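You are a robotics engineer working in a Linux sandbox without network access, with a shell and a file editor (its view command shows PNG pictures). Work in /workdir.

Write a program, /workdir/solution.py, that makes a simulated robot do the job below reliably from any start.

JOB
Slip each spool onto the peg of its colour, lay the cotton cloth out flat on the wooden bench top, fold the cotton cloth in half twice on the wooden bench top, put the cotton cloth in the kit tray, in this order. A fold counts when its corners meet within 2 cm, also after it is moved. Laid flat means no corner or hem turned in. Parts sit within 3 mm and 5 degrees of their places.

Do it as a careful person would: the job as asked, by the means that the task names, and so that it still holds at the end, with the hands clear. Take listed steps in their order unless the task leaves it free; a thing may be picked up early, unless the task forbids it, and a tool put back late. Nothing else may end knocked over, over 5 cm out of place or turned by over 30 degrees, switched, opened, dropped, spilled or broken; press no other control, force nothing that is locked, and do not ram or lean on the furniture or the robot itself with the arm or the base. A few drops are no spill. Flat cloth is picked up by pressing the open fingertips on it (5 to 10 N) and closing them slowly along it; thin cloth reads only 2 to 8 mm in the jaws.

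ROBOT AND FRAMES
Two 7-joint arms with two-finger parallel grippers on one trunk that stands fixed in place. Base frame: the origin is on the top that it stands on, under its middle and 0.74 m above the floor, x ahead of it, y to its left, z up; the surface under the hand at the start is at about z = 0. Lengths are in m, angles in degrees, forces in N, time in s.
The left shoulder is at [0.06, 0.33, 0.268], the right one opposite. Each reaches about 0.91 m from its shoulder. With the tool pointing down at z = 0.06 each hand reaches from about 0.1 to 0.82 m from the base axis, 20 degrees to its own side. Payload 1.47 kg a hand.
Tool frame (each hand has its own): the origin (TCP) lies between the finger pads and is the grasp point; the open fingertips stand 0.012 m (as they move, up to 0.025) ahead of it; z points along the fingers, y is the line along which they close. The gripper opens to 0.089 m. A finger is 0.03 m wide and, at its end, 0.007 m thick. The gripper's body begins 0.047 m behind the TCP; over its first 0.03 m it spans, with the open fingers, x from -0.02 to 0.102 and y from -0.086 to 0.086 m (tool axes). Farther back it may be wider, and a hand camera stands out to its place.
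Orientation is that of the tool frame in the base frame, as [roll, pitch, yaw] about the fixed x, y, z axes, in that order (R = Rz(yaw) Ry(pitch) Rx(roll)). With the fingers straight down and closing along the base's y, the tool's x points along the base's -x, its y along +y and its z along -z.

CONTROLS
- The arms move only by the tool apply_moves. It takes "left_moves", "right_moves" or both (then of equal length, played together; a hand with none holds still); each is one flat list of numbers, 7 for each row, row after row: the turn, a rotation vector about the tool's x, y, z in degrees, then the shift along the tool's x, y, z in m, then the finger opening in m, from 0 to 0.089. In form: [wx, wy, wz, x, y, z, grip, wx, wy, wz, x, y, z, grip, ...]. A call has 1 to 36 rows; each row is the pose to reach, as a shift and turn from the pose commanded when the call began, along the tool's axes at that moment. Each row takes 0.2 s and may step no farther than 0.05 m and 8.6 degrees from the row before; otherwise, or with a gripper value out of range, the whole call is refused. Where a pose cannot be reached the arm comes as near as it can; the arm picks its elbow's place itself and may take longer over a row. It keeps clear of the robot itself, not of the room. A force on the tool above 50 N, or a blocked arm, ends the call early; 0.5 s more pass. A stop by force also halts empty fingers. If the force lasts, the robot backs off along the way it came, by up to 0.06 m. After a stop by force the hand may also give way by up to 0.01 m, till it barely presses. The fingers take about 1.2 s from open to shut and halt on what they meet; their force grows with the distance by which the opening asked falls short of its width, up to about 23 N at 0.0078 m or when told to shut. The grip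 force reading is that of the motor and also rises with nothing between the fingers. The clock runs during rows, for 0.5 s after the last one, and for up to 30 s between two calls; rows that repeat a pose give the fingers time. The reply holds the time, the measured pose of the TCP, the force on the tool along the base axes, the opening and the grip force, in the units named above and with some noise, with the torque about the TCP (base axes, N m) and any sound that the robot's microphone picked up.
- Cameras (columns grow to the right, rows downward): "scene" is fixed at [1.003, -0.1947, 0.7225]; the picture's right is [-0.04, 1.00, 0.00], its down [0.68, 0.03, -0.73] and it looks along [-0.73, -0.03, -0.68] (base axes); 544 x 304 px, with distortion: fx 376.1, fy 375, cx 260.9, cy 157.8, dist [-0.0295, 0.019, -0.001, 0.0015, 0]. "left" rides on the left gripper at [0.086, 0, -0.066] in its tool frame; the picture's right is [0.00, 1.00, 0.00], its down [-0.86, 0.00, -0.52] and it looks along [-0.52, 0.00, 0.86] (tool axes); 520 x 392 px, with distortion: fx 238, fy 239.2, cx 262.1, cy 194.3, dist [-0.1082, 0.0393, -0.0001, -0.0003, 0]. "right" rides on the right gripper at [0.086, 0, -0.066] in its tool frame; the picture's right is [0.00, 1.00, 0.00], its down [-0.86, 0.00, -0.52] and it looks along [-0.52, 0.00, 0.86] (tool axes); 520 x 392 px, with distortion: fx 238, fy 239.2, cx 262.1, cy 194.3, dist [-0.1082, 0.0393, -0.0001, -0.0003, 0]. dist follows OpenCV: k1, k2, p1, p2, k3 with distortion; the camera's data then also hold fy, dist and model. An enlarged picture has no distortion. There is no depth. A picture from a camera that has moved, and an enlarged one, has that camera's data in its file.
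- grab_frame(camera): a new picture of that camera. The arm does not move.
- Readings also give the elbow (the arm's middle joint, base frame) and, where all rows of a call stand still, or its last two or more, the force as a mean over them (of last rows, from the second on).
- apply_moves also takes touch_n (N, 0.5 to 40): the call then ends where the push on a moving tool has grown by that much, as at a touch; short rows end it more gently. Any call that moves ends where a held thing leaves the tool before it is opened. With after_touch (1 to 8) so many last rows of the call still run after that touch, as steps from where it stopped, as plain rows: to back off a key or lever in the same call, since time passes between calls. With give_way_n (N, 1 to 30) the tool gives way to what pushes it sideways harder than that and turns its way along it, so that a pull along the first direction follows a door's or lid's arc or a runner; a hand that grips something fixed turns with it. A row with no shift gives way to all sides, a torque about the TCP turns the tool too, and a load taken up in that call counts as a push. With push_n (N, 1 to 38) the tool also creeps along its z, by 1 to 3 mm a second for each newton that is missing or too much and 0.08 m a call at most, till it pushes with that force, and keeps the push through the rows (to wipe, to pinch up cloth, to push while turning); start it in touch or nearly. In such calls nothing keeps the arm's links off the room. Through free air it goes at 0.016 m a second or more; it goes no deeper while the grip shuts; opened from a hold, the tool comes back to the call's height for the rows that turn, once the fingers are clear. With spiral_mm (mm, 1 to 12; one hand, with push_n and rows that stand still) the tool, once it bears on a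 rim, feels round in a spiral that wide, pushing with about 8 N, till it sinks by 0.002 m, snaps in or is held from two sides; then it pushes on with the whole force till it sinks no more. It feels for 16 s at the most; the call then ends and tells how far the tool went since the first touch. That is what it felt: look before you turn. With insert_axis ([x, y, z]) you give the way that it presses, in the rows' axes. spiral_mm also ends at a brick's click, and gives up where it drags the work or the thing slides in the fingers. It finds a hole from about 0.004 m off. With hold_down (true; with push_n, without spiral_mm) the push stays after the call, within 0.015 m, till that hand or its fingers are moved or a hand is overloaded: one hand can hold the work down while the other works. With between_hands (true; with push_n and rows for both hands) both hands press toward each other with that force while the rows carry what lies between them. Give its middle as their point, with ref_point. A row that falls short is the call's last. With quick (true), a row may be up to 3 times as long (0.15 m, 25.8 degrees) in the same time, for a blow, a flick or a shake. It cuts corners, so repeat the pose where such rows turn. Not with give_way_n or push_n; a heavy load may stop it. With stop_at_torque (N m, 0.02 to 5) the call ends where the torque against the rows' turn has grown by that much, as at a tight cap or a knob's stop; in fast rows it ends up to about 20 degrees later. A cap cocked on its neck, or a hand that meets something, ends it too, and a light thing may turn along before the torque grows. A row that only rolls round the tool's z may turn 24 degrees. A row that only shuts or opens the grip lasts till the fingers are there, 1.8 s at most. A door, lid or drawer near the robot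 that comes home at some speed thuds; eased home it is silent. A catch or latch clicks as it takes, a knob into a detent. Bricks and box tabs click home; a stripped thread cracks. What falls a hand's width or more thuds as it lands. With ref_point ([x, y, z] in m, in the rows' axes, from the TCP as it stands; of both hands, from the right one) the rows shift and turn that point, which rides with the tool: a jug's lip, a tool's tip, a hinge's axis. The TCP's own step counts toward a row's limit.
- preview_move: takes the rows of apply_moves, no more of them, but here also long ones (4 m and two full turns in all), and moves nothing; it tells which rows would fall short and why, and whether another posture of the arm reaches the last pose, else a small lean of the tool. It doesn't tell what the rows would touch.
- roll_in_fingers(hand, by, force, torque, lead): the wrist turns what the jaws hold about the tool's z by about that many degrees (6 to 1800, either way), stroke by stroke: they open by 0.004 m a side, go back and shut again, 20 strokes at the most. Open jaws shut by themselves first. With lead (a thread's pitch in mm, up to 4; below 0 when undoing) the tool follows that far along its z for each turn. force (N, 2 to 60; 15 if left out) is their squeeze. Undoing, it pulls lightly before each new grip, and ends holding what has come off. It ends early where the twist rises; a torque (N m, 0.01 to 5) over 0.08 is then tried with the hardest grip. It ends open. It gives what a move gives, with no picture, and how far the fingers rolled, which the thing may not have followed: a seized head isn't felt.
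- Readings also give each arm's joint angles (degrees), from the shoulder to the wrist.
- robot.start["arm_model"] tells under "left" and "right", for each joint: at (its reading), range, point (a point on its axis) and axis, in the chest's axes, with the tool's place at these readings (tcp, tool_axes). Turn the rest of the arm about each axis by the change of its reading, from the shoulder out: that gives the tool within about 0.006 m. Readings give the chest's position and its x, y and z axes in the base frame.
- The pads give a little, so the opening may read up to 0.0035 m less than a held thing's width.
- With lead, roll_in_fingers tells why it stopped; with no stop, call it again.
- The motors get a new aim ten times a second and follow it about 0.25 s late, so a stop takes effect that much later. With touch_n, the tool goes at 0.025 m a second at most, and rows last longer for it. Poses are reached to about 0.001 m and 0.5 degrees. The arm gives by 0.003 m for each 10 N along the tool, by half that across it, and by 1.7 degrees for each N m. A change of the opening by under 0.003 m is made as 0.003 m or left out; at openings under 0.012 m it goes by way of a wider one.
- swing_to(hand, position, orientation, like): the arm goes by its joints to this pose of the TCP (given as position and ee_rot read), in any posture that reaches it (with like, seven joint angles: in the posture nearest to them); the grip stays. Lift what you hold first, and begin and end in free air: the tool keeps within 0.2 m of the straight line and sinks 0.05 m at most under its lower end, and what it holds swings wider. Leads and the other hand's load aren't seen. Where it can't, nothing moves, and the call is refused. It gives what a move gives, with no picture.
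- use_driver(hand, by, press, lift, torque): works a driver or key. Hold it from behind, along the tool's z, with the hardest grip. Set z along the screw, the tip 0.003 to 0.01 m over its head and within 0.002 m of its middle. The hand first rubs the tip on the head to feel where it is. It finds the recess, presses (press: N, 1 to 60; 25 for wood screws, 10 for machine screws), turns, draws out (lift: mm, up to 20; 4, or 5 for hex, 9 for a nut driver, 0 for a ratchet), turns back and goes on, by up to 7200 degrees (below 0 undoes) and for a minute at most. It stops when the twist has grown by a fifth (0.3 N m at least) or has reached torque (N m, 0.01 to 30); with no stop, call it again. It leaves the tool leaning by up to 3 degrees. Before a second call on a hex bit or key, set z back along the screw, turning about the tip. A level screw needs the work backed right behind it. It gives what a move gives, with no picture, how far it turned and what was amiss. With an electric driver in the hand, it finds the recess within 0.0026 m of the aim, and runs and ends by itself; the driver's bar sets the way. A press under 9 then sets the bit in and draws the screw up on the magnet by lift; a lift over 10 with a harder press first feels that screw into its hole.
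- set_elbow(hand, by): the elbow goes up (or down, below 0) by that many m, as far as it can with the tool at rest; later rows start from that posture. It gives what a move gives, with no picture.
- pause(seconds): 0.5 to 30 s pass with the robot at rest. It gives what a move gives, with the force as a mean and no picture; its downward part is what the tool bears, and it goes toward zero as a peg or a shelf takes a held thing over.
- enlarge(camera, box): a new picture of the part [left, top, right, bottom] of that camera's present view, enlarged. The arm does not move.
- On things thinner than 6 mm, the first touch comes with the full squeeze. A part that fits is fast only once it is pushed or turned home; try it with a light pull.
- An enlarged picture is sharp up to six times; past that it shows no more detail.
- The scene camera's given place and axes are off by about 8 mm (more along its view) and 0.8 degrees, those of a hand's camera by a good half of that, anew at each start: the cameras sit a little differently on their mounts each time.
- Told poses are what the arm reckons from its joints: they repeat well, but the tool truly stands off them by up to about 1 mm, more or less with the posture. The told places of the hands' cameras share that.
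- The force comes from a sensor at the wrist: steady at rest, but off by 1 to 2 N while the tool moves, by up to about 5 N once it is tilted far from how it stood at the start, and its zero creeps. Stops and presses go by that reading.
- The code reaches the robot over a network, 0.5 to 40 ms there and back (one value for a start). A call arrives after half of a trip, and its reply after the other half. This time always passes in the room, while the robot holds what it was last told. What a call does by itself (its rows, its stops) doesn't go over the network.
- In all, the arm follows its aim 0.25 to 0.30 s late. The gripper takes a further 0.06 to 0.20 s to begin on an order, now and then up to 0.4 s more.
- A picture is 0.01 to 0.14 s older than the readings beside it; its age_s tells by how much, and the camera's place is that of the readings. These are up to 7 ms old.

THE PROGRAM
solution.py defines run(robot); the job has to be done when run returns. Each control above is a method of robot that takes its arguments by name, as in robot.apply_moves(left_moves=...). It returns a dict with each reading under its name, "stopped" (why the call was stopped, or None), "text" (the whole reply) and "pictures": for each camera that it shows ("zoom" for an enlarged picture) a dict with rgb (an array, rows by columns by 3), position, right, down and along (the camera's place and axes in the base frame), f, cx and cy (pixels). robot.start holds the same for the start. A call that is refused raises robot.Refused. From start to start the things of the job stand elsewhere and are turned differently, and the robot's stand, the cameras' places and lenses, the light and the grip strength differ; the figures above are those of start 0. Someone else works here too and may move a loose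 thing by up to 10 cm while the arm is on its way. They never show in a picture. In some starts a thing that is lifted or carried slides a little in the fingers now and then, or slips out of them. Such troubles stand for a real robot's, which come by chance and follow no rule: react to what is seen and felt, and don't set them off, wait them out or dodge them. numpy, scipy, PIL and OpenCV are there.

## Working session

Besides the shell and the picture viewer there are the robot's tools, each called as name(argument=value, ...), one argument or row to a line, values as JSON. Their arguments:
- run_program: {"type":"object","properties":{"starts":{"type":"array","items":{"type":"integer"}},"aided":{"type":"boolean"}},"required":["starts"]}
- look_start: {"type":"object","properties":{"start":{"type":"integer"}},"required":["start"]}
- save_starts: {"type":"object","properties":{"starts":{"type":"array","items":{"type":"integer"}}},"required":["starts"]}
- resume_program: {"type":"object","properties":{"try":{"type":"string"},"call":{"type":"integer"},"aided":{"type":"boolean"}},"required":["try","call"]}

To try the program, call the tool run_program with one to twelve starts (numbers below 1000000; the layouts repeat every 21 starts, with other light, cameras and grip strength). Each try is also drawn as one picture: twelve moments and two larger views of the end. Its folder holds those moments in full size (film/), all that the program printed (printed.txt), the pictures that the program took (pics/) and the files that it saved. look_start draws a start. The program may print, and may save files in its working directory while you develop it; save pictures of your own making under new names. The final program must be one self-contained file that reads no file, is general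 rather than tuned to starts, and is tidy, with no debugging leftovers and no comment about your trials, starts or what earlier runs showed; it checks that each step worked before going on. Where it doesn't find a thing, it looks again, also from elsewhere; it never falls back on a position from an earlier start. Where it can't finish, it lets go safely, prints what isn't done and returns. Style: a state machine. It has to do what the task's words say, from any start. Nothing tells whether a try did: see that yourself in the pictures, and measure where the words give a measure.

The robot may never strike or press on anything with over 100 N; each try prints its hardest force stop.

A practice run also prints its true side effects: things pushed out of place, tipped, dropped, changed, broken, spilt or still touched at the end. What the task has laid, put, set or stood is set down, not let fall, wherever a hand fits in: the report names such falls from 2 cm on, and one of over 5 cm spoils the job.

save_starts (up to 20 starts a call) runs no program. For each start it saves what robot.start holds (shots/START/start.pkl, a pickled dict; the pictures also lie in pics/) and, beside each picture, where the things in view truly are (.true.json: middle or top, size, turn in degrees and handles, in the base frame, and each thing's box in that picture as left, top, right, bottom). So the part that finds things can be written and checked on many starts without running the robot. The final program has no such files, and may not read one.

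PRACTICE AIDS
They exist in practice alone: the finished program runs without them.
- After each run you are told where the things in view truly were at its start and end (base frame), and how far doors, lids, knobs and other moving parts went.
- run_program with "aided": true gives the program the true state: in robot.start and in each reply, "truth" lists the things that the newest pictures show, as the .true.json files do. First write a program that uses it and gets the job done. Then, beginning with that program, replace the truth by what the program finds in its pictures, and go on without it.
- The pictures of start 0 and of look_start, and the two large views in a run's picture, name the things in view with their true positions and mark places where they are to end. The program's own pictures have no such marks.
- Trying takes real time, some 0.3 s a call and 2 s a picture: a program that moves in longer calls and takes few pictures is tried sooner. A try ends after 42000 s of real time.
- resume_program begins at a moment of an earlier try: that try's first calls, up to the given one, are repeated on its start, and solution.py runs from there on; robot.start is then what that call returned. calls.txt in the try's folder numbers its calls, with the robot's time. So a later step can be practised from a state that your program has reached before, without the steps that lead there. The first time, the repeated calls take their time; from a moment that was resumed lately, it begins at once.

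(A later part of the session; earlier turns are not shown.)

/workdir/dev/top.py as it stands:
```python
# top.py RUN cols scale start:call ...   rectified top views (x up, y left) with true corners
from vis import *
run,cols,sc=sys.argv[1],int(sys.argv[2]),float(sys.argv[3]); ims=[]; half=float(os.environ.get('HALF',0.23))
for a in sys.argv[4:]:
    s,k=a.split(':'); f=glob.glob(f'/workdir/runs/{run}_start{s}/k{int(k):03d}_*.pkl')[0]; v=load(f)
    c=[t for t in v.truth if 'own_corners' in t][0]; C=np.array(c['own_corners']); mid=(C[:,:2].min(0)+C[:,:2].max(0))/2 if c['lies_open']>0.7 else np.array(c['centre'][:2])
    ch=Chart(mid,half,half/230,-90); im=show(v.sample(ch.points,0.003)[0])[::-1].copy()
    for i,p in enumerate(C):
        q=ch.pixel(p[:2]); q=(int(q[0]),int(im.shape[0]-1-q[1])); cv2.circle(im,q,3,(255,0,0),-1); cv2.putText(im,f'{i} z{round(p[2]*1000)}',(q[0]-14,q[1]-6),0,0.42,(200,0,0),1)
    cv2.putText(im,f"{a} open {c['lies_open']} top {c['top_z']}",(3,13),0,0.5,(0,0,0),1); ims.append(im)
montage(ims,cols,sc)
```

run_program(
  starts=[29,32,34,35,37,39,40,62,24,26,27,31],
  aided=true,
)

```text
start 29: the program ran to its end; ended at 517 s after 283 calls; force stops 0; side effects: none; picture: runs/035_start29/film.png
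truly, at the start (base frame, m): twine spool middle [0.391, 0.236, 0.027], turned 159.0 degrees; twine spool middle [0.418, 0.333, 0.027], turned 159.0 degrees; twine spool middle [0.274, 0.293, 0.027], turned 159.0 degrees; twine spool middle [0.333, 0.377, 0.027], turned 159.0 degrees; cotton cloth middle [0.264, -0.358, 0.026], its own corners [[0.221, -0.457, 0.001], [0.3, -0.385, 0.001], [0.396, -0.385, 0.001], [0.187, -0.276, 0.001]], 27% lying open; wooden bench top top [0.217, 0.18, 0.0], turned 90.0 degrees; kit tray top [0.356, 0.313, 0.006], turned -22.0 degrees; kit tray middle [0.368, 0.342, 0.025], turned -22.0 degrees
truly, at the end (base frame, m): twine spool middle [0.333, 0.492, 0.027], turned -155.0 degrees; twine spool middle [0.389, 0.47, 0.027], turned -178.0 degrees; twine spool middle [0.445, 0.448, 0.027], turned -175.0 degrees; twine spool middle [0.5, 0.425, 0.027], turned 161.0 degrees; cotton cloth middle [0.43, -0.074, 0.001], its own corners [[0.606, -0.254, 0.002], [0.606, 0.094, 0.001], [0.252, 0.107, 0.001], [0.25, -0.249, 0.001]], 100% lying open; wooden bench top top [0.217, 0.18, 0.0], turned 90.0 degrees; kit tray top [0.357, 0.312, 0.006], turned -22.0 degrees; kit tray middle [0.369, 0.341, 0.025], turned -22.0 degrees

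start 32: the program ran to its end; ended at 985 s after 616 calls; force stops 0; side effects: kit cloth on the floor; picture: runs/035_start32/film.png
truly, at the start (base frame, m): twine spool middle [0.465, 0.252, 0.027], turned 161.0 degrees; twine spool middle [0.489, 0.35, 0.027], turned 161.0 degrees; twine spool middle [0.346, 0.304, 0.027], turned 161.0 degrees; twine spool middle [0.402, 0.391, 0.027], turned 161.0 degrees; cotton cloth middle [0.314, -0.249, 0.024], its own corners [[0.254, -0.363, 0.001], [0.33, -0.295, 0.026], [0.389, -0.289, 0.011], [0.25, -0.18, 0.001]], 22% lying open; wooden bench top top [0.218, 0.23, 0.0], turned 90.0 degrees; kit tray top [0.428, 0.327, 0.006], turned -19.0 degrees; kit tray middle [0.438, 0.357, 0.025], turned -19.0 degrees
truly, at the end (base frame, m): twine spool middle [0.397, 0.505, 0.027], turned -161.0 degrees; twine spool middle [0.454, 0.485, 0.027], turned -179.0 degrees; twine spool middle [0.51, 0.464, 0.027], turned -178.0 degrees; twine spool middle [0.567, 0.445, 0.027], turned 164.0 degrees; cotton cloth middle [0.64, -0.265, -0.728], its own corners [[0.631, -0.305, -0.724], [0.727, -0.153, -0.728], [0.65, -0.107, -0.736], [0.707, -0.429, -0.722]], 33% lying open; wooden bench top top [0.218, 0.23, 0.0], turned 90.0 degrees; kit tray top [0.429, 0.326, 0.006], turned -20.0 degrees; kit tray middle [0.439, 0.355, 0.025], turned -20.0 degrees; type leaflet middle [-0.057, -0.735, 0.523], turned 90.0 degrees; shadow box leaflet middle [-0.057, -0.735, 0.213], turned 90.0 degrees

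start 34: the program ran to its end; ended at 409 s after 201 calls; force stops 0; side effects: none; picture: runs/035_start34/film.png
truly, at the start (base frame, m): twine spool middle [0.283, 0.325, 0.027], turned 45.0 degrees; twine spool middle [0.361, 0.262, 0.027], turned 45.0 degrees; twine spool middle [0.382, 0.41, 0.027], turned 45.0 degrees; twine spool middle [0.435, 0.322, 0.027], turned 45.0 degrees; cotton cloth middle [0.273, -0.382, 0.024], its own corners [[0.189, -0.459, 0.008], [0.281, -0.423, 0.001], [0.37, -0.452, 0.028], [0.225, -0.333, 0.001]], 25% lying open; wooden bench top top [0.218, 0.18, 0.0], turned 90.0 degrees; kit tray top [0.367, 0.326, 0.006], turned -135.0 degrees; kit tray middle [0.389, 0.304, 0.025], turned -135.0 degrees
truly, at the end (base frame, m): twine spool middle [0.543, 0.273, 0.027], turned 39.0 degrees; twine spool middle [0.5, 0.231, 0.027], turned 46.0 degrees; twine spool middle [0.457, 0.189, 0.027], turned 12.0 degrees; twine spool middle [0.415, 0.147, 0.027], turned 19.0 degrees; cotton cloth middle [0.356, 0.332, 0.009], its own corners [[0.339, 0.45, 0.009], [0.341, 0.447, 0.01], [0.335, 0.447, 0.007], [0.334, 0.45, 0.009]], 27% lying open; wooden bench top top [0.218, 0.18, 0.0], turned 90.0 degrees; kit tray top [0.367, 0.323, 0.006], turned -135.0 degrees; kit tray middle [0.39, 0.301, 0.025], turned -135.0 degrees

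start 35: the program ran to its end; ended at 345 s after 172 calls; force stops 0; side effects: none; picture: runs/035_start35/film.png
truly, at the start (base frame, m): twine spool middle [0.331, 0.387, 0.027], turned 12.0 degrees; twine spool middle [0.361, 0.292, 0.027], turned 12.0 degrees; twine spool middle [0.46, 0.405, 0.027], turned 12.0 degrees; twine spool middle [0.456, 0.302, 0.027], turned 12.0 degrees; cotton cloth middle [0.286, -0.321, 0.022], its own corners [[0.246, -0.44, 0.001], [0.325, -0.354, 0.001], [0.424, -0.346, 0.023], [0.196, -0.218, 0.001]], 28% lying open; kit tray top [0.401, 0.343, 0.006], turned -168.0 degrees; kit tray middle [0.408, 0.312, 0.025], turned -168.0 degrees
truly, at the end (base frame, m): twine spool middle [0.526, 0.206, 0.027], turned -15.0 degrees; twine spool middle [0.467, 0.193, 0.027], turned -1.0 degrees; twine spool middle [0.407, 0.18, 0.027], turned -21.0 degrees; twine spool middle [0.349, 0.167, 0.027], turned -14.0 degrees; cotton cloth middle [0.383, 0.336, 0.009], its own corners [[0.284, 0.404, 0.008], [0.284, 0.403, 0.007], [0.286, 0.404, 0.007], [0.29, 0.405, 0.009]], 26% lying open; wooden bench top top [0.218, 0.13, 0.0], turned 90.0 degrees; kit tray top [0.403, 0.342, 0.006], turned -168.0 degrees; kit tray middle [0.41, 0.311, 0.025], turned -168.0 degrees

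start 37: the program ran to its end; ended at 497 s after 252 calls; force stops 0; side effects: none; picture: runs/035_start37/film.png
truly, at the start (base frame, m): twine spool middle [0.522, 0.371, 0.027], turned -109.0 degrees; twine spool middle [0.424, 0.394, 0.027], turned -109.0 degrees; twine spool middle [0.469, 0.251, 0.027], turned -109.0 degrees; twine spool middle [0.383, 0.308, 0.027], turned -109.0 degrees; cotton cloth middle [0.28, -0.369, 0.024], its own corners [[0.223, -0.485, 0.004], [0.303, -0.405, 0.005], [0.37, -0.405, 0.027], [0.203, -0.293, 0.001]], 26% lying open; wooden bench top top [0.218, 0.18, 0.0], turned 90.0 degrees; kit tray top [0.447, 0.333, 0.006], turned 71.0 degrees
truly, at the end (base frame, m): twine spool middle [0.27, 0.302, 0.027], turned -122.0 degrees; twine spool middle [0.29, 0.359, 0.027], turned -106.0 degrees; twine spool middle [0.31, 0.416, 0.027], turned -80.0 degrees; twine spool middle [0.33, 0.472, 0.027], turned -77.0 degrees; cotton cloth middle [0.562, -0.132, 0.009], its own corners [[0.588, 0.033, 0.004], [0.585, 0.007, 0.002], [0.427, -0.139, 0.01], [0.479, -0.183, 0.001]], 28% lying open; wooden bench top top [0.218, 0.18, 0.0], turned 90.0 degrees; kit tray top [0.449, 0.334, 0.006], turned 70.0 degrees; kit tray middle [0.419, 0.345, 0.025], turned 70.0 degrees

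start 39: the program ran to its end; ended at 426 s after 215 calls; force stops 0; side effects: none; picture: runs/035_start39/film.png
truly, at the start (base frame, m): twine spool middle [0.365, 0.255, 0.027], turned 91.0 degrees; twine spool middle [0.465, 0.266, 0.027], turned 91.0 degrees; twine spool middle [0.373, 0.385, 0.027], turned 91.0 degrees; twine spool middle [0.473, 0.361, 0.027], turned 91.0 degrees; cotton cloth middle [0.3, -0.35, 0.021], its own corners [[0.192, -0.432, 0.012], [0.308, -0.413, 0.025], [0.425, -0.452, 0.001], [0.263, -0.254, 0.001]], 30% lying open; wooden bench top top [0.218, 0.18, 0.0], turned 90.0 degrees; kit tray top [0.423, 0.315, 0.006], turned -89.0 degrees; kit tray middle [0.454, 0.316, 0.025], turned -89.0 degrees
truly, at the end (base frame, m): twine spool middle [0.58, 0.411, 0.027], turned 114.0 degrees; twine spool middle [0.581, 0.351, 0.027], turned 103.0 degrees; twine spool middle [0.582, 0.29, 0.027], turned 71.0 degrees; twine spool middle [0.584, 0.231, 0.027], turned 53.0 degrees; cotton cloth middle [0.406, 0.325, 0.009], its own corners [[0.327, 0.412, 0.008], [0.329, 0.411, 0.007], [0.323, 0.401, 0.009], [0.32, 0.407, 0.008]], 26% lying open; wooden bench top top [0.218, 0.18, 0.0], turned 90.0 degrees; kit tray top [0.423, 0.317, 0.006], turned -89.0 degrees; kit tray middle [0.454, 0.318, 0.025], turned -89.0 degrees

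start 40: the program ran to its end; ended at 326 s after 168 calls; force stops 0; side effects: none; picture: runs/035_start40/film.png
truly, at the start (base frame, m): twine spool middle [0.308, 0.254, 0.027], turned 74.0 degrees; twine spool middle [0.407, 0.237, 0.027], turned 74.0 degrees; twine spool middle [0.353, 0.377, 0.027], turned 74.0 degrees; twine spool middle [0.442, 0.326, 0.027], turned 74.0 degrees; cotton cloth middle [0.301, -0.375, 0.021], its own corners [[0.231, -0.491, 0.01], [0.313, -0.42, 0.018], [0.417, -0.435, 0.001], [0.249, -0.281, 0.001]], 29% lying open; wooden bench top top [0.218, 0.13, 0.0], turned 90.0 degrees; kit tray top [0.381, 0.296, 0.006], turned -106.0 degrees; kit tray middle [0.411, 0.288, 0.025], turned -106.0 degrees
truly, at the end (base frame, m): twine spool middle [0.559, 0.339, 0.027], turned 92.0 degrees; twine spool middle [0.542, 0.281, 0.027], turned 84.0 degrees; twine spool middle [0.526, 0.224, 0.027], turned 52.0 degrees; twine spool middle [0.51, 0.167, 0.027], turned 55.0 degrees; cotton cloth middle [0.365, 0.292, 0.009], its own corners [[0.31, 0.397, 0.009], [0.312, 0.396, 0.008], [0.309, 0.397, 0.007], [0.319, 0.396, 0.009]], 26% lying open; wooden bench top top [0.218, 0.13, 0.0], turned 90.0 degrees; kit tray top [0.381, 0.296, 0.006], turned -106.0 degrees; kit tray middle [0.412, 0.287, 0.025], turned -106.0 degrees

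start 62: the program ran to its end; ended at 339 s after 183 calls; force stops 0; side effects: none; picture: runs/035_start62/film.png
truly, at the start (base frame, m): twine spool middle [0.507, 0.232, 0.027], turned 170.0 degrees; twine spool middle [0.514, 0.332, 0.027], turned 170.0 degrees; twine spool middle [0.38, 0.264, 0.027], turned 170.0 degrees; twine spool middle [0.422, 0.358, 0.027], turned 170.0 degrees; cotton cloth middle [0.284, -0.3, 0.026], its own corners [[0.187, -0.368, 0.001], [0.284, -0.344, 0.02], [0.389, -0.386, 0.002], [0.233, -0.181, 0.001]], 28% lying open; wooden bench top top [0.218, 0.18, 0.0], turned 90.0 degrees; kit tray top [0.458, 0.3, 0.006], turned -10.0 degrees; kit tray middle [0.463, 0.331, 0.025], turned -10.0 degrees
truly, at the end (base frame, m): twine spool middle [0.397, 0.472, 0.027], turned -148.0 degrees; twine spool middle [0.455, 0.461, 0.027], turned -176.0 degrees; twine spool middle [0.516, 0.451, 0.027], turned -163.0 degrees; twine spool middle [0.574, 0.44, 0.027], turned 177.0 degrees; cotton cloth middle [0.444, 0.31, 0.009], its own corners [[0.382, 0.408, 0.008], [0.374, 0.409, 0.008], [0.369, 0.407, 0.007], [0.387, 0.407, 0.01]], 26% lying open; wooden bench top top [0.218, 0.18, 0.0], turned 90.0 degrees; kit tray top [0.458, 0.3, 0.006], turned -10.0 degrees; kit tray middle [0.463, 0.331, 0.025], turned -10.0 degrees

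start 24: the program ran to its end; ended at 584 s after 299 calls; force stops 0; side effects: none; picture: runs/035_start24/film.png
truly, at the start (base frame, m): twine spool middle [0.243, 0.301, 0.027], turned 67.0 degrees; twine spool middle [0.339, 0.271, 0.027], turned 67.0 degrees; twine spool middle [0.303, 0.417, 0.027], turned 67.0 degrees; twine spool middle [0.385, 0.355, 0.027], turned 67.0 degrees; cotton cloth middle [0.315, -0.363, 0.024], its own corners [[0.258, -0.474, 0.001], [0.327, -0.406, 0.024], [0.368, -0.386, 0.001], [0.221, -0.314, 0.001]], 21% lying open; wooden bench top top [0.218, 0.18, 0.0], turned 90.0 degrees; kit tray top [0.32, 0.333, 0.006], turned -113.0 degrees; kit tray middle [0.349, 0.321, 0.025], turned -113.0 degrees
truly, at the end (base frame, m): twine spool middle [0.504, 0.356, 0.027], turned 79.0 degrees; twine spool middle [0.48, 0.301, 0.027], turned 74.0 degrees; twine spool middle [0.457, 0.246, 0.027], turned 35.0 degrees; twine spool middle [0.434, 0.189, 0.027], turned 42.0 degrees; cotton cloth middle [0.429, -0.061, 0.002], its own corners [[0.249, -0.139, 0.001], [0.263, -0.13, 0.023], [0.61, -0.146, 0.001], [0.604, -0.147, 0.001]], 51% lying open; wooden bench top top [0.218, 0.18, 0.0], turned 90.0 degrees; kit tray top [0.322, 0.334, 0.006], turned -113.0 degrees; kit tray middle [0.351, 0.322, 0.025], turned -113.0 degrees

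start 26: the program ran to its end; ended at 477 s after 247 calls; force stops 0; side effects: none; picture: runs/035_start26/film.png
truly, at the start (base frame, m): twine spool middle [0.446, 0.281, 0.027], turned -173.0 degrees; twine spool middle [0.423, 0.378, 0.027], turned -173.0 degrees; twine spool middle [0.316, 0.273, 0.027], turned -173.0 degrees; twine spool middle [0.328, 0.376, 0.027], turned -173.0 degrees; cotton cloth middle [0.253, -0.3, 0.022], its own corners [[0.219, -0.426, 0.018], [0.294, -0.336, 0.008], [0.326, -0.326, 0.008], [0.195, -0.239, 0.001]], 23% lying open; wooden bench top top [0.218, 0.23, 0.0], turned 90.0 degrees; kit tray top [0.379, 0.331, 0.006], turned 7.0 degrees; kit tray middle [0.375, 0.362, 0.025], turned 7.0 degrees
truly, at the end (base frame, m): twine spool middle [0.271, 0.478, 0.027], turned -131.0 degrees; twine spool middle [0.331, 0.485, 0.027], turned -151.0 degrees; twine spool middle [0.391, 0.493, 0.027], turned -135.0 degrees; twine spool middle [0.45, 0.501, 0.027], turned -159.0 degrees; cotton cloth middle [0.558, -0.109, 0.011], its own corners [[0.574, 0.116, 0.01], [0.549, -0.192, 0.016], [0.496, -0.317, 0.003], [0.486, -0.141, 0.001]], 29% lying open; wooden bench top top [0.218, 0.23, 0.0], turned 90.0 degrees; kit tray top [0.38, 0.332, 0.006], turned 7.0 degrees; kit tray middle [0.376, 0.363, 0.025], turned 7.0 degrees

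start 27: the program ran to its end; ended at 531 s after 268 calls; force stops 0; side effects: none; picture: runs/035_start27/film.png
truly, at the start (base frame, m): twine spool middle [0.376, 0.237, 0.027], turned 150.0 degrees; twine spool middle [0.416, 0.329, 0.027], turned 150.0 degrees; twine spool middle [0.268, 0.31, 0.027], turned 150.0 degrees; twine spool middle [0.339, 0.385, 0.027], turned 150.0 degrees; cotton cloth middle [0.23, -0.342, 0.025], its own corners [[0.204, -0.465, 0.001], [0.276, -0.387, 0.001], [0.287, -0.361, 0.003], [0.178, -0.259, 0.001]], 24% lying open; wooden bench top top [0.167, 0.18, 0.0], turned 90.0 degrees; kit tray top [0.352, 0.318, 0.006], turned -30.0 degrees; kit tray middle [0.368, 0.345, 0.025], turned -30.0 degrees
truly, at the end (base frame, m): twine spool middle [0.354, 0.499, 0.027], turned -163.0 degrees; twine spool middle [0.405, 0.47, 0.027], turned 173.0 degrees; twine spool middle [0.458, 0.441, 0.027], turned 172.0 degrees; twine spool middle [0.511, 0.411, 0.027], turned 148.0 degrees; cotton cloth middle [0.379, -0.138, 0.002], its own corners [[0.559, -0.218, 0.002], [0.205, -0.219, 0.007], [0.201, -0.217, 0.005], [0.553, -0.219, 0.001]], 51% lying open; wooden bench top top [0.167, 0.18, 0.0], turned 90.0 degrees; kit tray top [0.353, 0.317, 0.006], turned -30.0 degrees; kit tray middle [0.369, 0.345, 0.025], turned -30.0 degrees

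start 31: the program ran to its end; ended at 346 s after 175 calls; force stops 0; side effects: none; picture: runs/035_start31/film.png
truly, at the start (base frame, m): twine spool middle [0.357, 0.366, 0.027], turned -21.0 degrees; twine spool middle [0.331, 0.269, 0.027], turned -21.0 degrees; twine spool middle [0.475, 0.311, 0.027], turned -21.0 degrees; twine spool middle [0.416, 0.226, 0.027], turned -21.0 degrees; cotton cloth middle [0.227, -0.374, 0.025], its own corners [[0.157, -0.471, 0.001], [0.247, -0.443, 0.018], [0.344, -0.434, 0.002], [0.171, -0.297, 0.001]], 24% lying open; wooden bench top top [0.217, 0.13, 0.0], turned 90.0 degrees; kit tray top [0.392, 0.29, 0.006], turned 159.0 degrees; kit tray middle [0.381, 0.261, 0.025], turned 159.0 degrees
truly, at the end (base frame, m): twine spool middle [0.421, 0.11, 0.027], turned -59.0 degrees; twine spool middle [0.364, 0.13, 0.027], turned -43.0 degrees; twine spool middle [0.308, 0.152, 0.027], turned -53.0 degrees; twine spool middle [0.252, 0.173, 0.027], turned -44.0 degrees; cotton cloth middle [0.367, 0.298, 0.009], its own corners [[0.309, 0.403, 0.009], [0.313, 0.4, 0.008], [0.311, 0.401, 0.007], [0.321, 0.391, 0.019]], 26% lying open; wooden bench top top [0.217, 0.13, 0.0], turned 90.0 degrees; kit tray top [0.392, 0.289, 0.006], turned 159.0 degrees; kit tray middle [0.381, 0.26, 0.025], turned 159.0 degrees
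```

```bash
cd /workdir; python3 dev/seq.py 035
```

```text
24 M M [73:0.21] L180(0.11,0.2 H0.13,304) [91:0.33] h [104:0.45] L180(0.96,0.72 H0.31,318) [122:0.68] h [135:0.98] L0(0.86,0.9 H0.31,325) [153:0.81] h [166:1.0] L0(0.95,0.89 H0.31,333) [184:0.82] h [197:1.0] L0(0.09,0.93 H0.31,314) [215:0.77] h [228:1.0] L180(0.93,0.9 H0.32,326) [246:0.72] h [259:0.95] L0(0.96,0.95 H0.31,334) [277:0.83] h [290:1.0] F1 t 584.0 real 4764 

26 M M [75:0.23] !<no safe path> [99:0.29] L0(0.45,0.0 H0.08,219) [118:0.41] h [131:0.61] L180(0.94,0.0 H0.15,325) [149:0.36] L180(0.08,0.14 H0.06,297) [168:0.34] h [181:0.33] L0(0.01,0.3 H0.05,318) [199:0.36] L0(0.02,0.04 H0.03,313) [217:0.3] L0(0.0,0.0 H0.02,297) [236:0.29] L0(0.0,0.0 H0.02,306) t 477.1 real 4752 

27 M M [73:0.24] L0(0.21,0.89 H0.27,315) [92:0.63] h [105:0.98] F1 [121:0.52/16] b [128:0.52/16] F2 [142:0.27/10] R [152:0.26/12] b [159:0.25/18] STOW [175:0.23/10] L0(0.89,0.73 H0.16,185) [194:0.2] L180(0.38,0.62 H0.07,234) [213:0.27] h [227:0.28] L180(0.68,0.58 H0.31,272) [246:0.74] h [259:0.99] F1 t 531.2 real 4677 

29 M M [73:0.27] !<the cloth slipped out of the fingers> [100:0.2] h [114:0.21] L180(0.65,0.32 H0.12,219) [137:0.15] L180(0.01,0.0 H0.04,312) [155:0.26] h [169:0.3] L180(0.78,0.36 H0.26,327) [187:0.66] h [200:0.98] h [213:0.99] L0(0.89,0.91 H0.27,330) [231:0.8] h [244:0.99] h [257:0.99] L0(0.86,0.89 H0.29,323) [275:0.82] h t 517.2 real 4511 

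31 M M [74:0.24] L0(0.54,0.72 H0.29,324) [93:0.77] h [106:0.98] F1 [122:0.51/8] b [129:0.5/14] F2 [143:0.27/8] R [152:0.26/7] b [159:0.24/14] STOW [173:0.26/20] FIN t 344.5 real 2419 

32 M M [73:0.22] L180(0.06,0.0 H0.24,177) [119:0.33] !<the fingers did not get hold of the cloth> [167:0.33] !<the fingers did not get hold of the cloth> [215:0.33] !<the fingers did not get hold of the cloth> [263:0.33] !<the fingers did not get hold of the cloth> [314:0.33] !<the fingers did not get hold of the cloth> [365:0.33] !<the fingers did not get hold of the cloth> [416:0.33] !<the fingers did not get hold of the cloth> [466:0.33] !<the fingers did not get hold of the cloth> [517:0.33] !<the fingers did not get hold of the cloth> [568:0.33] !<the fingers did not get hold of the cloth> [615:0.33] t 985.0 real 4672 

34 M M [75:0.25] L0(0.02,0.1 H0.13,296) [95:0.44] h [105:0.61] L180(0.93,0.46 H0.30,312) [123:0.69] h [136:1.0] F1 [152:0.51/13] b [159:0.52/28] F2 [173:0.26/14] R [182:0.26/12] b [189:0.24/18] STOW [199:0.27/8] FIN t 406.5 real 3094 

35 M M [73:0.28] L0(0.22,0.45 H0.28,314) [91:0.75] h [104:1.0] F1 [120:0.52/5] b [127:0.53/9] F2 [141:0.26/8] R [150:0.26/4] b [157:0.26/4] STOW [171:0.26/7] FIN t 342.7 real 2396 

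37 M M [70:0.26] L0(0.59,0.01 H0.30,301) [89:0.76] h [102:0.98] F1 [118:0.5/11] b [125:0.5/11] F2 [139:0.26/10] R [148:0.26/11] b [155:0.25/10] STOW [169:0.23/12] !<the cloth slipped out of the fingers> [208:0.14] L0(0.01,0.22 H0.10,164) [227:0.2] h [240:0.23] L180(0.59,0.0 H0.08,205) t 496.7 real 4503 

39 M !<stopped in row 6 (left hand): the held thing > M M [88:0.3] L0(0.35,0.43 H0.23,305) [107:0.56] h [120:0.78] L0(0.92,0.91 H0.29,330) [138:0.81] h [151:1.0] F1 [163:0.51/5] b [170:0.52/5] F2 [184:0.26/11] R [193:0.26/14] b [200:0.26/19] STOW [214:0.26/12] FIN t 423.6 real 3102 

40 M M [73:0.29] L0(0.55,0.47 H0.27,322) [91:0.76] h [104:0.99] F1 [116:0.5/11] b [123:0.51/16] F2 [137:0.25/10] R [146:0.26/9] b [153:0.26/10] STOW [167:0.26/10] FIN t 323.2 real 2224 

62 M !<stopped in row 6 (left hand): the held thing > M M [83:0.28] L0(0.76,0.71 H0.31,338) [102:0.8] h [115:1.0] F1 [131:0.52/12] b [138:0.52/20] F2 [152:0.27/23] R [161:0.26/21] b [168:0.25/21] STOW [182:0.26/18] FIN t 336.9 real 2391 
```

```bash
cd /workdir; for s in 24 29 31 27 37; do echo == $s; grep -E '^(SEEN|TRUE) inspect' runs/035_start$s/log.txt | paste - - | awk '$4>0.93 || $2!="inspect0"' | sed 's/SEEN //; s/TRUE inspect.//; s/corners//; s/'"'"'//g' | cut -c1-290; grep STOW runs/035_start$s/log.txt; done
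```

```text
== 24
inspect0 area 0.966 cut 0 (, [[574, -290], [602, 62], [256, 100], [226, -245]], sides, [351, 353, 349, 347], gaps, [11, 1, 2, 16]) -> spread	 call 135 [[567, -283, 1], [255, -232, 1], [252, 100, 3], [602, 64, 1]] open 0.98 top 0.011 spread [332, 496]
inspect0 area 0.985 cut 0 (, [[601, -249], [599, 104], [244, 96], [248, -254]], sides, [354, 353, 355, 350], gaps, [1, 4, 20, 6]) -> spread	 call 166 [[249, -252, 1], [265, 66, 1], [597, 104, 3], [600, -249, 1]] open 1.0 top 0.01 spread [334, 498]
inspect0 area 0.991 cut 0 (, [[604, -245], [598, 109], [243, 100], [248, -250]], sides, [357, 354, 355, 350], gaps, [3, 4, 19, 6]) -> spread	 call 197 [[249, -250, 1], [266, 69, 1], [597, 108, 2], [601, -245, 1]] open 1.0 top 0.011 spread [333, 499]
inspect0 area 0.985 cut 0 (, [[585, -241], [604, 113], [259, 141], [229, -210]], sides, [358, 355, 346, 352], gaps, [4, 6, 10, 2]) -> spread	 call 228 [[270, 143, 1], [600, 111, 1], [582, -241, 1], [227, -211, 1]] open 1.0 top 0.015 spread [352, 495]
inspect0 area 0.938 cut 0 (, [[558, -308], [566, 57], [206, 65], [224, -264]], sides, [336, 365, 360, 329], gaps, [12, 3, 3, 27]) -> spread	 call 259 [[208, 65, 7], [224, -223, 21], [553, -298, 1], [563, 57, 1]] open 0.95 top 0.024 spread [338, 501]
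inspect0 area 0.992 cut 0 (, [[605, -244], [598, 109], [246, 101], [250, -253]], sides, [355, 354, 353, 354], gaps, [1, 4, 6, 3]) -> fold_once	 call 290 [[597, 106, 4], [255, 93, 22], [248, -254, 1], [603, -245, 2]] open 1.0 top 0.022 spread [348, 501]
== 29
inspect0 area 0.981 cut 0 (, [[605, -241], [602, 115], [246, 117], [254, -227]], sides, [351, 356, 356, 344], gaps, [6, 4, 3, 3]) -> haul	 call 200 [[251, 118, 1], [251, -227, 1], [606, -236, 1], [605, 114, 1]] open 0.98 top 0.01 spread [350, 501]
inspect0 area 0.978 cut 0 (, [[589, -242], [589, 114], [234, 117], [239, -227]], sides, [351, 357, 355, 344], gaps, [5, 3, 3, 2]) -> spread	 call 213 [[237, 118, 1], [236, -227, 1], [591, -237, 1], [592, 113, 1]] open 0.99 top 0.01 spread [350, 501]
inspect0 area 1.022 cut 0 (, [[618, -266], [600, 106], [250, 94], [250, -253]], sides, [368, 372, 350, 347], gaps, [10, 6, 2, 1]) -> haul	 call 244 [[605, 100, 3], [253, 97, 1], [252, -259, 1], [607, -251, 3]] open 0.99 top 0.008 spread [352, 503]
inspect0 area 0.993 cut 0 (, [[593, -254], [590, 101], [237, 94], [237, -257]], sides, [356, 355, 353, 351], gaps, [3, 5, 4, 1]) -> spread	 call 257 [[593, 98, 3], [241, 98, 1], [238, -260, 1], [593, -253, 3]] open 0.99 top 0.008 spread [352, 504]
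== 31
inspect0 area 0.976 cut 0 (, [[604, -307], [602, 46], [250, 48], [254, -300]], sides, [350, 353, 352, 348], gaps, [2, 6, 1, 4]) -> fold_once	 call 106 [[249, 51, 1], [250, -301, 1], [606, -306, 1], [598, 40, 10]] open 0.98 top 0.01 spread [349, 505]
inspect1 area 0.491 cut 0 (, [[607, -146], [607, 29], [254, 32], [252, -144]], sides, [354, 175, 352, 175], gaps, [2, 1, 1, 1]) -> bring_out	 call 122 [[249, -146, 4], [601, -147, 5], [609, -146, 4], [255, -141, 1]] open 0.51 top 0.006 spread [8, 360]
inspect1 area 0.488 cut 0 (, [[639, -143], [644, 31], [288, 31], [288, -143]], sides, [351, 174, 356, 174], gaps, [1, 4, 3, 0]) -> fold_twice	 call 129 [[286, -147, 4], [638, -145, 5], [646, -144, -6], [292, -143, 1]] open 0.5 top 0.006 spread [14, 360]
inspect2 area 0.246 cut 0 (, [[463, -146], [463, 32], [288, 30], [286, -144]], sides, [177, 178, 175, 173], gaps, [2, 2, 1, 2]) -> turn_round	 call 143 [[286, -147, 1], [293, -145, 3], [286, -144, 3], [292, -143, 1]] open 0.27 top 0.019 spread [4, 8]
inspect2 area 0.245 cut 0 (, [[603, -183], [619, -10], [445, 9], [430, -169]], sides, [173, 174, 176, 178], gaps, [1, 0, 2, 1]) -> bring_out	 call 152 [[622, -9, 1], [616, -11, 3], [618, -9, 4], [617, -13, 1]] open 0.26 top 0.015 spread [3, 7]
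inspect2 area 0.244 cut 0 (, [[643, -177], [644, -2], [470, 1], [470, -178]], sides, [173, 174, 174, 178], gaps, [1, 2, 2, 1]) -> stow	 call 159 [[646, -2, -7], [641, -5, 0], [643, -2, 0], [637, -8, -11]] open 0.24 top 0.016 spread [8, 14]
inspect2 area 0.253 cut 0 (, [[424, 181], [480, 354], [309, 404], [256, 238]], sides, [177, 182, 178, 175], gaps, [2, 3, 1, 2]) -> finish	 call 173 [[309, 403, 9], [313, 400, 8], [311, 401, 7], [321, 391, 19]] open 0.26 top 0.021 spread [3, 20]
STOW ([382, 291], -18, [163.0, -13.0, -43.0])
== 27
inspect0 area 0.981 cut 0 (, [[556, -211], [554, 143], [201, 142], [202, -203]], sides, [354, 355, 353, 345], gaps, [3, 3, 1, 1]) -> fold_once	 call 105 [[200, 149, 1], [201, -198, 14], [554, -208, 4], [554, 145, 1]] open 0.98 top 0.014 spread [353, 503]
inspect1 area 0.495 cut 0 (, [[558, -223], [556, -46], [202, -47], [204, -222]], sides, [354, 178, 355, 174], gaps, [2, 1, 0, 2]) -> bring_out	 call 121 [[199, -220, 1], [205, -215, 15], [558, -221, 4], [556, -218, 1]] open 0.52 top 0.015 spread [16, 359]
inspect1 area 0.486 cut 0 (, [[591, -223], [586, -46], [238, -46], [240, -219]], sides, [352, 177, 349, 173], gaps, [3, 1, 0, 2]) -> fold_twice	 call 128 [[235, -219, 1], [241, -214, 15], [594, -221, 0], [591, -218, -6]] open 0.52 top 0.015 spread [16, 359]
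inspect2 area 0.246 cut 0 (, [[413, -223], [413, -45], [237, -45], [240, -220]], sides, [174, 178, 176, 175], gaps, [2, 1, 1, 2]) -> turn_round	 call 142 [[235, -219, 1], [239, -217, 2], [242, -221, 2], [243, -218, 7]] open 0.27 top 0.015 spread [5, 10]
inspect2 area 0.25 cut 0 (, [[569, -228], [562, -51], [385, -54], [394, -232]], sides, [175, 178, 177, 178], gaps, [2, 1, 3, 1]) -> bring_out	 call 152 [[563, -50, 1], [559, -52, 2], [556, -49, 2], [552, -50, 6]] open 0.26 top 0.015 spread [5, 12]
inspect2 area 0.248 cut 0 (, [[594, -233], [588, -52], [415, -50], [420, -227]], sides, [174, 181, 173, 177], gaps, [3, 1, 4, 1]) -> stow	 call 159 [[589, -50, -11], [589, -53, 1], [586, -49, 1], [583, -50, 6]] open 0.25 top 0.015 spread [6, 18]
inspect2 area 0.228 cut 0 (, [[369, 215], [445, 384], [304, 443], [219, 289]], sides, [167, 185, 153, 175], gaps, [1, 1, 0, 9]) -> spread	 call 175 [[302, 440, 12], [307, 441, 12], [310, 441, 11], [312, 443, 11]] open 0.23 top 0.029 spread [3, 10]
inspect0 area 0.975 cut 0 (, [[554, -264], [551, 87], [200, 79], [201, -268]], sides, [353, 350, 351, 347], gaps, [5, 5, 1, 2]) -> fold_once	 call 259 [[199, -268, 1], [199, 84, 6], [551, 86, 1], [553, -261, 1]] open 0.99 top 0.007 spread [352, 499]
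STOW ([355, 316], 150, [159.0, -12.0, -31.0])
== 37
inspect0 area 0.986 cut 0 (, [[608, -234], [605, 116], [252, 120], [252, -234]], sides, [355, 350, 352, 354], gaps, [4, 6, 0, 3]) -> fold_once	 call 102 [[249, 121, 1], [249, -233, 1], [603, -234, 1], [603, 111, 1]] open 0.98 top 0.008 spread [354, 501]
inspect1 area 0.495 cut 0 (, [[606, -148], [609, 28], [256, 31], [251, -145]], sides, [354, 176, 354, 176], gaps, [2, 1, 2, 2]) -> bring_out	 call 118 [[249, -146, 1], [605, -148, 2], [608, -143, 1], [259, -142, 1]] open 0.5 top 0.007 spread [11, 359]
inspect1 area 0.495 cut 0 (, [[643, -146], [643, 30], [287, 25], [289, -151]], sides, [355, 176, 356, 175], gaps, [1, 2, 2, 2]) -> fold_twice	 call 125 [[287, -153, 1], [644, -147, 1], [646, -141, -6], [297, -148, 1]] open 0.5 top 0.006 spread [11, 359]
inspect2 area 0.247 cut 0 (, [[464, -152], [463, 28], [287, 25], [289, -149]], sides, [175, 180, 176, 174], gaps, [1, 2, 2, 1]) -> turn_round	 call 139 [[287, -153, 1], [290, -150, 2], [287, -145, 4], [296, -148, 1]] open 0.26 top 0.015 spread [6, 10]
inspect2 area 0.248 cut 0 (, [[609, -149], [615, 27], [438, 34], [434, -144]], sides, [175, 176, 177, 177], gaps, [1, 0, 0, 1]) -> bring_out	 call 148 [[616, 29, 1], [612, 26, 2], [613, 22, 3], [606, 25, 1]] open 0.26 top 0.015 spread [5, 11]
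inspect2 area 0.246 cut 0 (, [[642, -145], [643, 30], [466, 30], [469, -148]], sides, [173, 175, 177, 178], gaps, [1, 0, 1, 1]) -> stow	 call 155 [[644, 33, 0], [641, 30, 1], [642, 26, 2], [635, 28, 0]] open 0.25 top 0.015 spread [4, 10]
inspect2 area 0.232 cut 0 (, [[462, 215], [532, 389], [385, 448], [315, 286]], sides, [164, 187, 158, 176], gaps, [4, 3, 1, 6]) -> spread	 call 169 [[391, 449, 10], [391, 445, 9], [399, 440, 8], [396, 442, 11]] open 0.23 top 0.038 spread [5, 12]
STOW ([449, 334], -110, [161.0, -14.0, -43.0])
```

```bash
cd /workdir/dev; ls ../runs/035_start27/k17* ../runs/035_start37/k16* ../runs/035_start31/k17* ../runs/035_start62/k18* ../runs/035_start34/k19*; ls ../runs/035_start24/k*inspect0_right* | tr '\n' ' '
```

```text
../runs/035_start27/k174_inspect2_left.pkl
../runs/035_start27/k175_inspect2_left.pkl
../runs/035_start31/k172_inspect2_left.pkl
../runs/035_start31/k173_inspect2_left.pkl
../runs/035_start34/k198_inspect2_left.pkl
../runs/035_start34/k199_inspect2_left.pkl
../runs/035_start37/k168_inspect2_left.pkl
../runs/035_start37/k169_inspect2_left.pkl
../runs/035_start62/k181_inspect2_left.pkl
../runs/035_start62/k182_inspect2_left.pkl
../runs/035_start24/k072_inspect0_right.pkl ../runs/035_start24/k090_inspect0_right.pkl ../runs/035_start24/k103_inspect0_right.pkl ../runs/035_start24/k121_inspect0_right.pkl ../runs/035_start24/k134_inspect0_right.pkl ../runs/035_start24/k152_inspect0_right.pkl ../runs/035_start24/k165_inspect0_right.pkl ../runs/035_start24/k183_inspect0_right.pkl ../runs/035_start24/k196_inspect0_right.pkl ../runs/035_start24/k214_inspect0_right.pkl ../runs/035_start24/k227_inspect0_right.pkl ../runs/035_start24/k245_inspect0_right.pkl ../runs/035_start24/k258_inspect0_right.pkl ../runs/035_start24/k276_inspect0_right.pkl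 ../runs/035_start24/k289_inspect0_right.pkl 
```

```bash
cd /workdir/dev; HALF=0.21 python3 top.py 035 4 1.0 24:134 24:165 24:196 24:227 24:289 29:212 29:256 31:105 27:174 37:168 31:172 62:181
```

```text
(no output)
```

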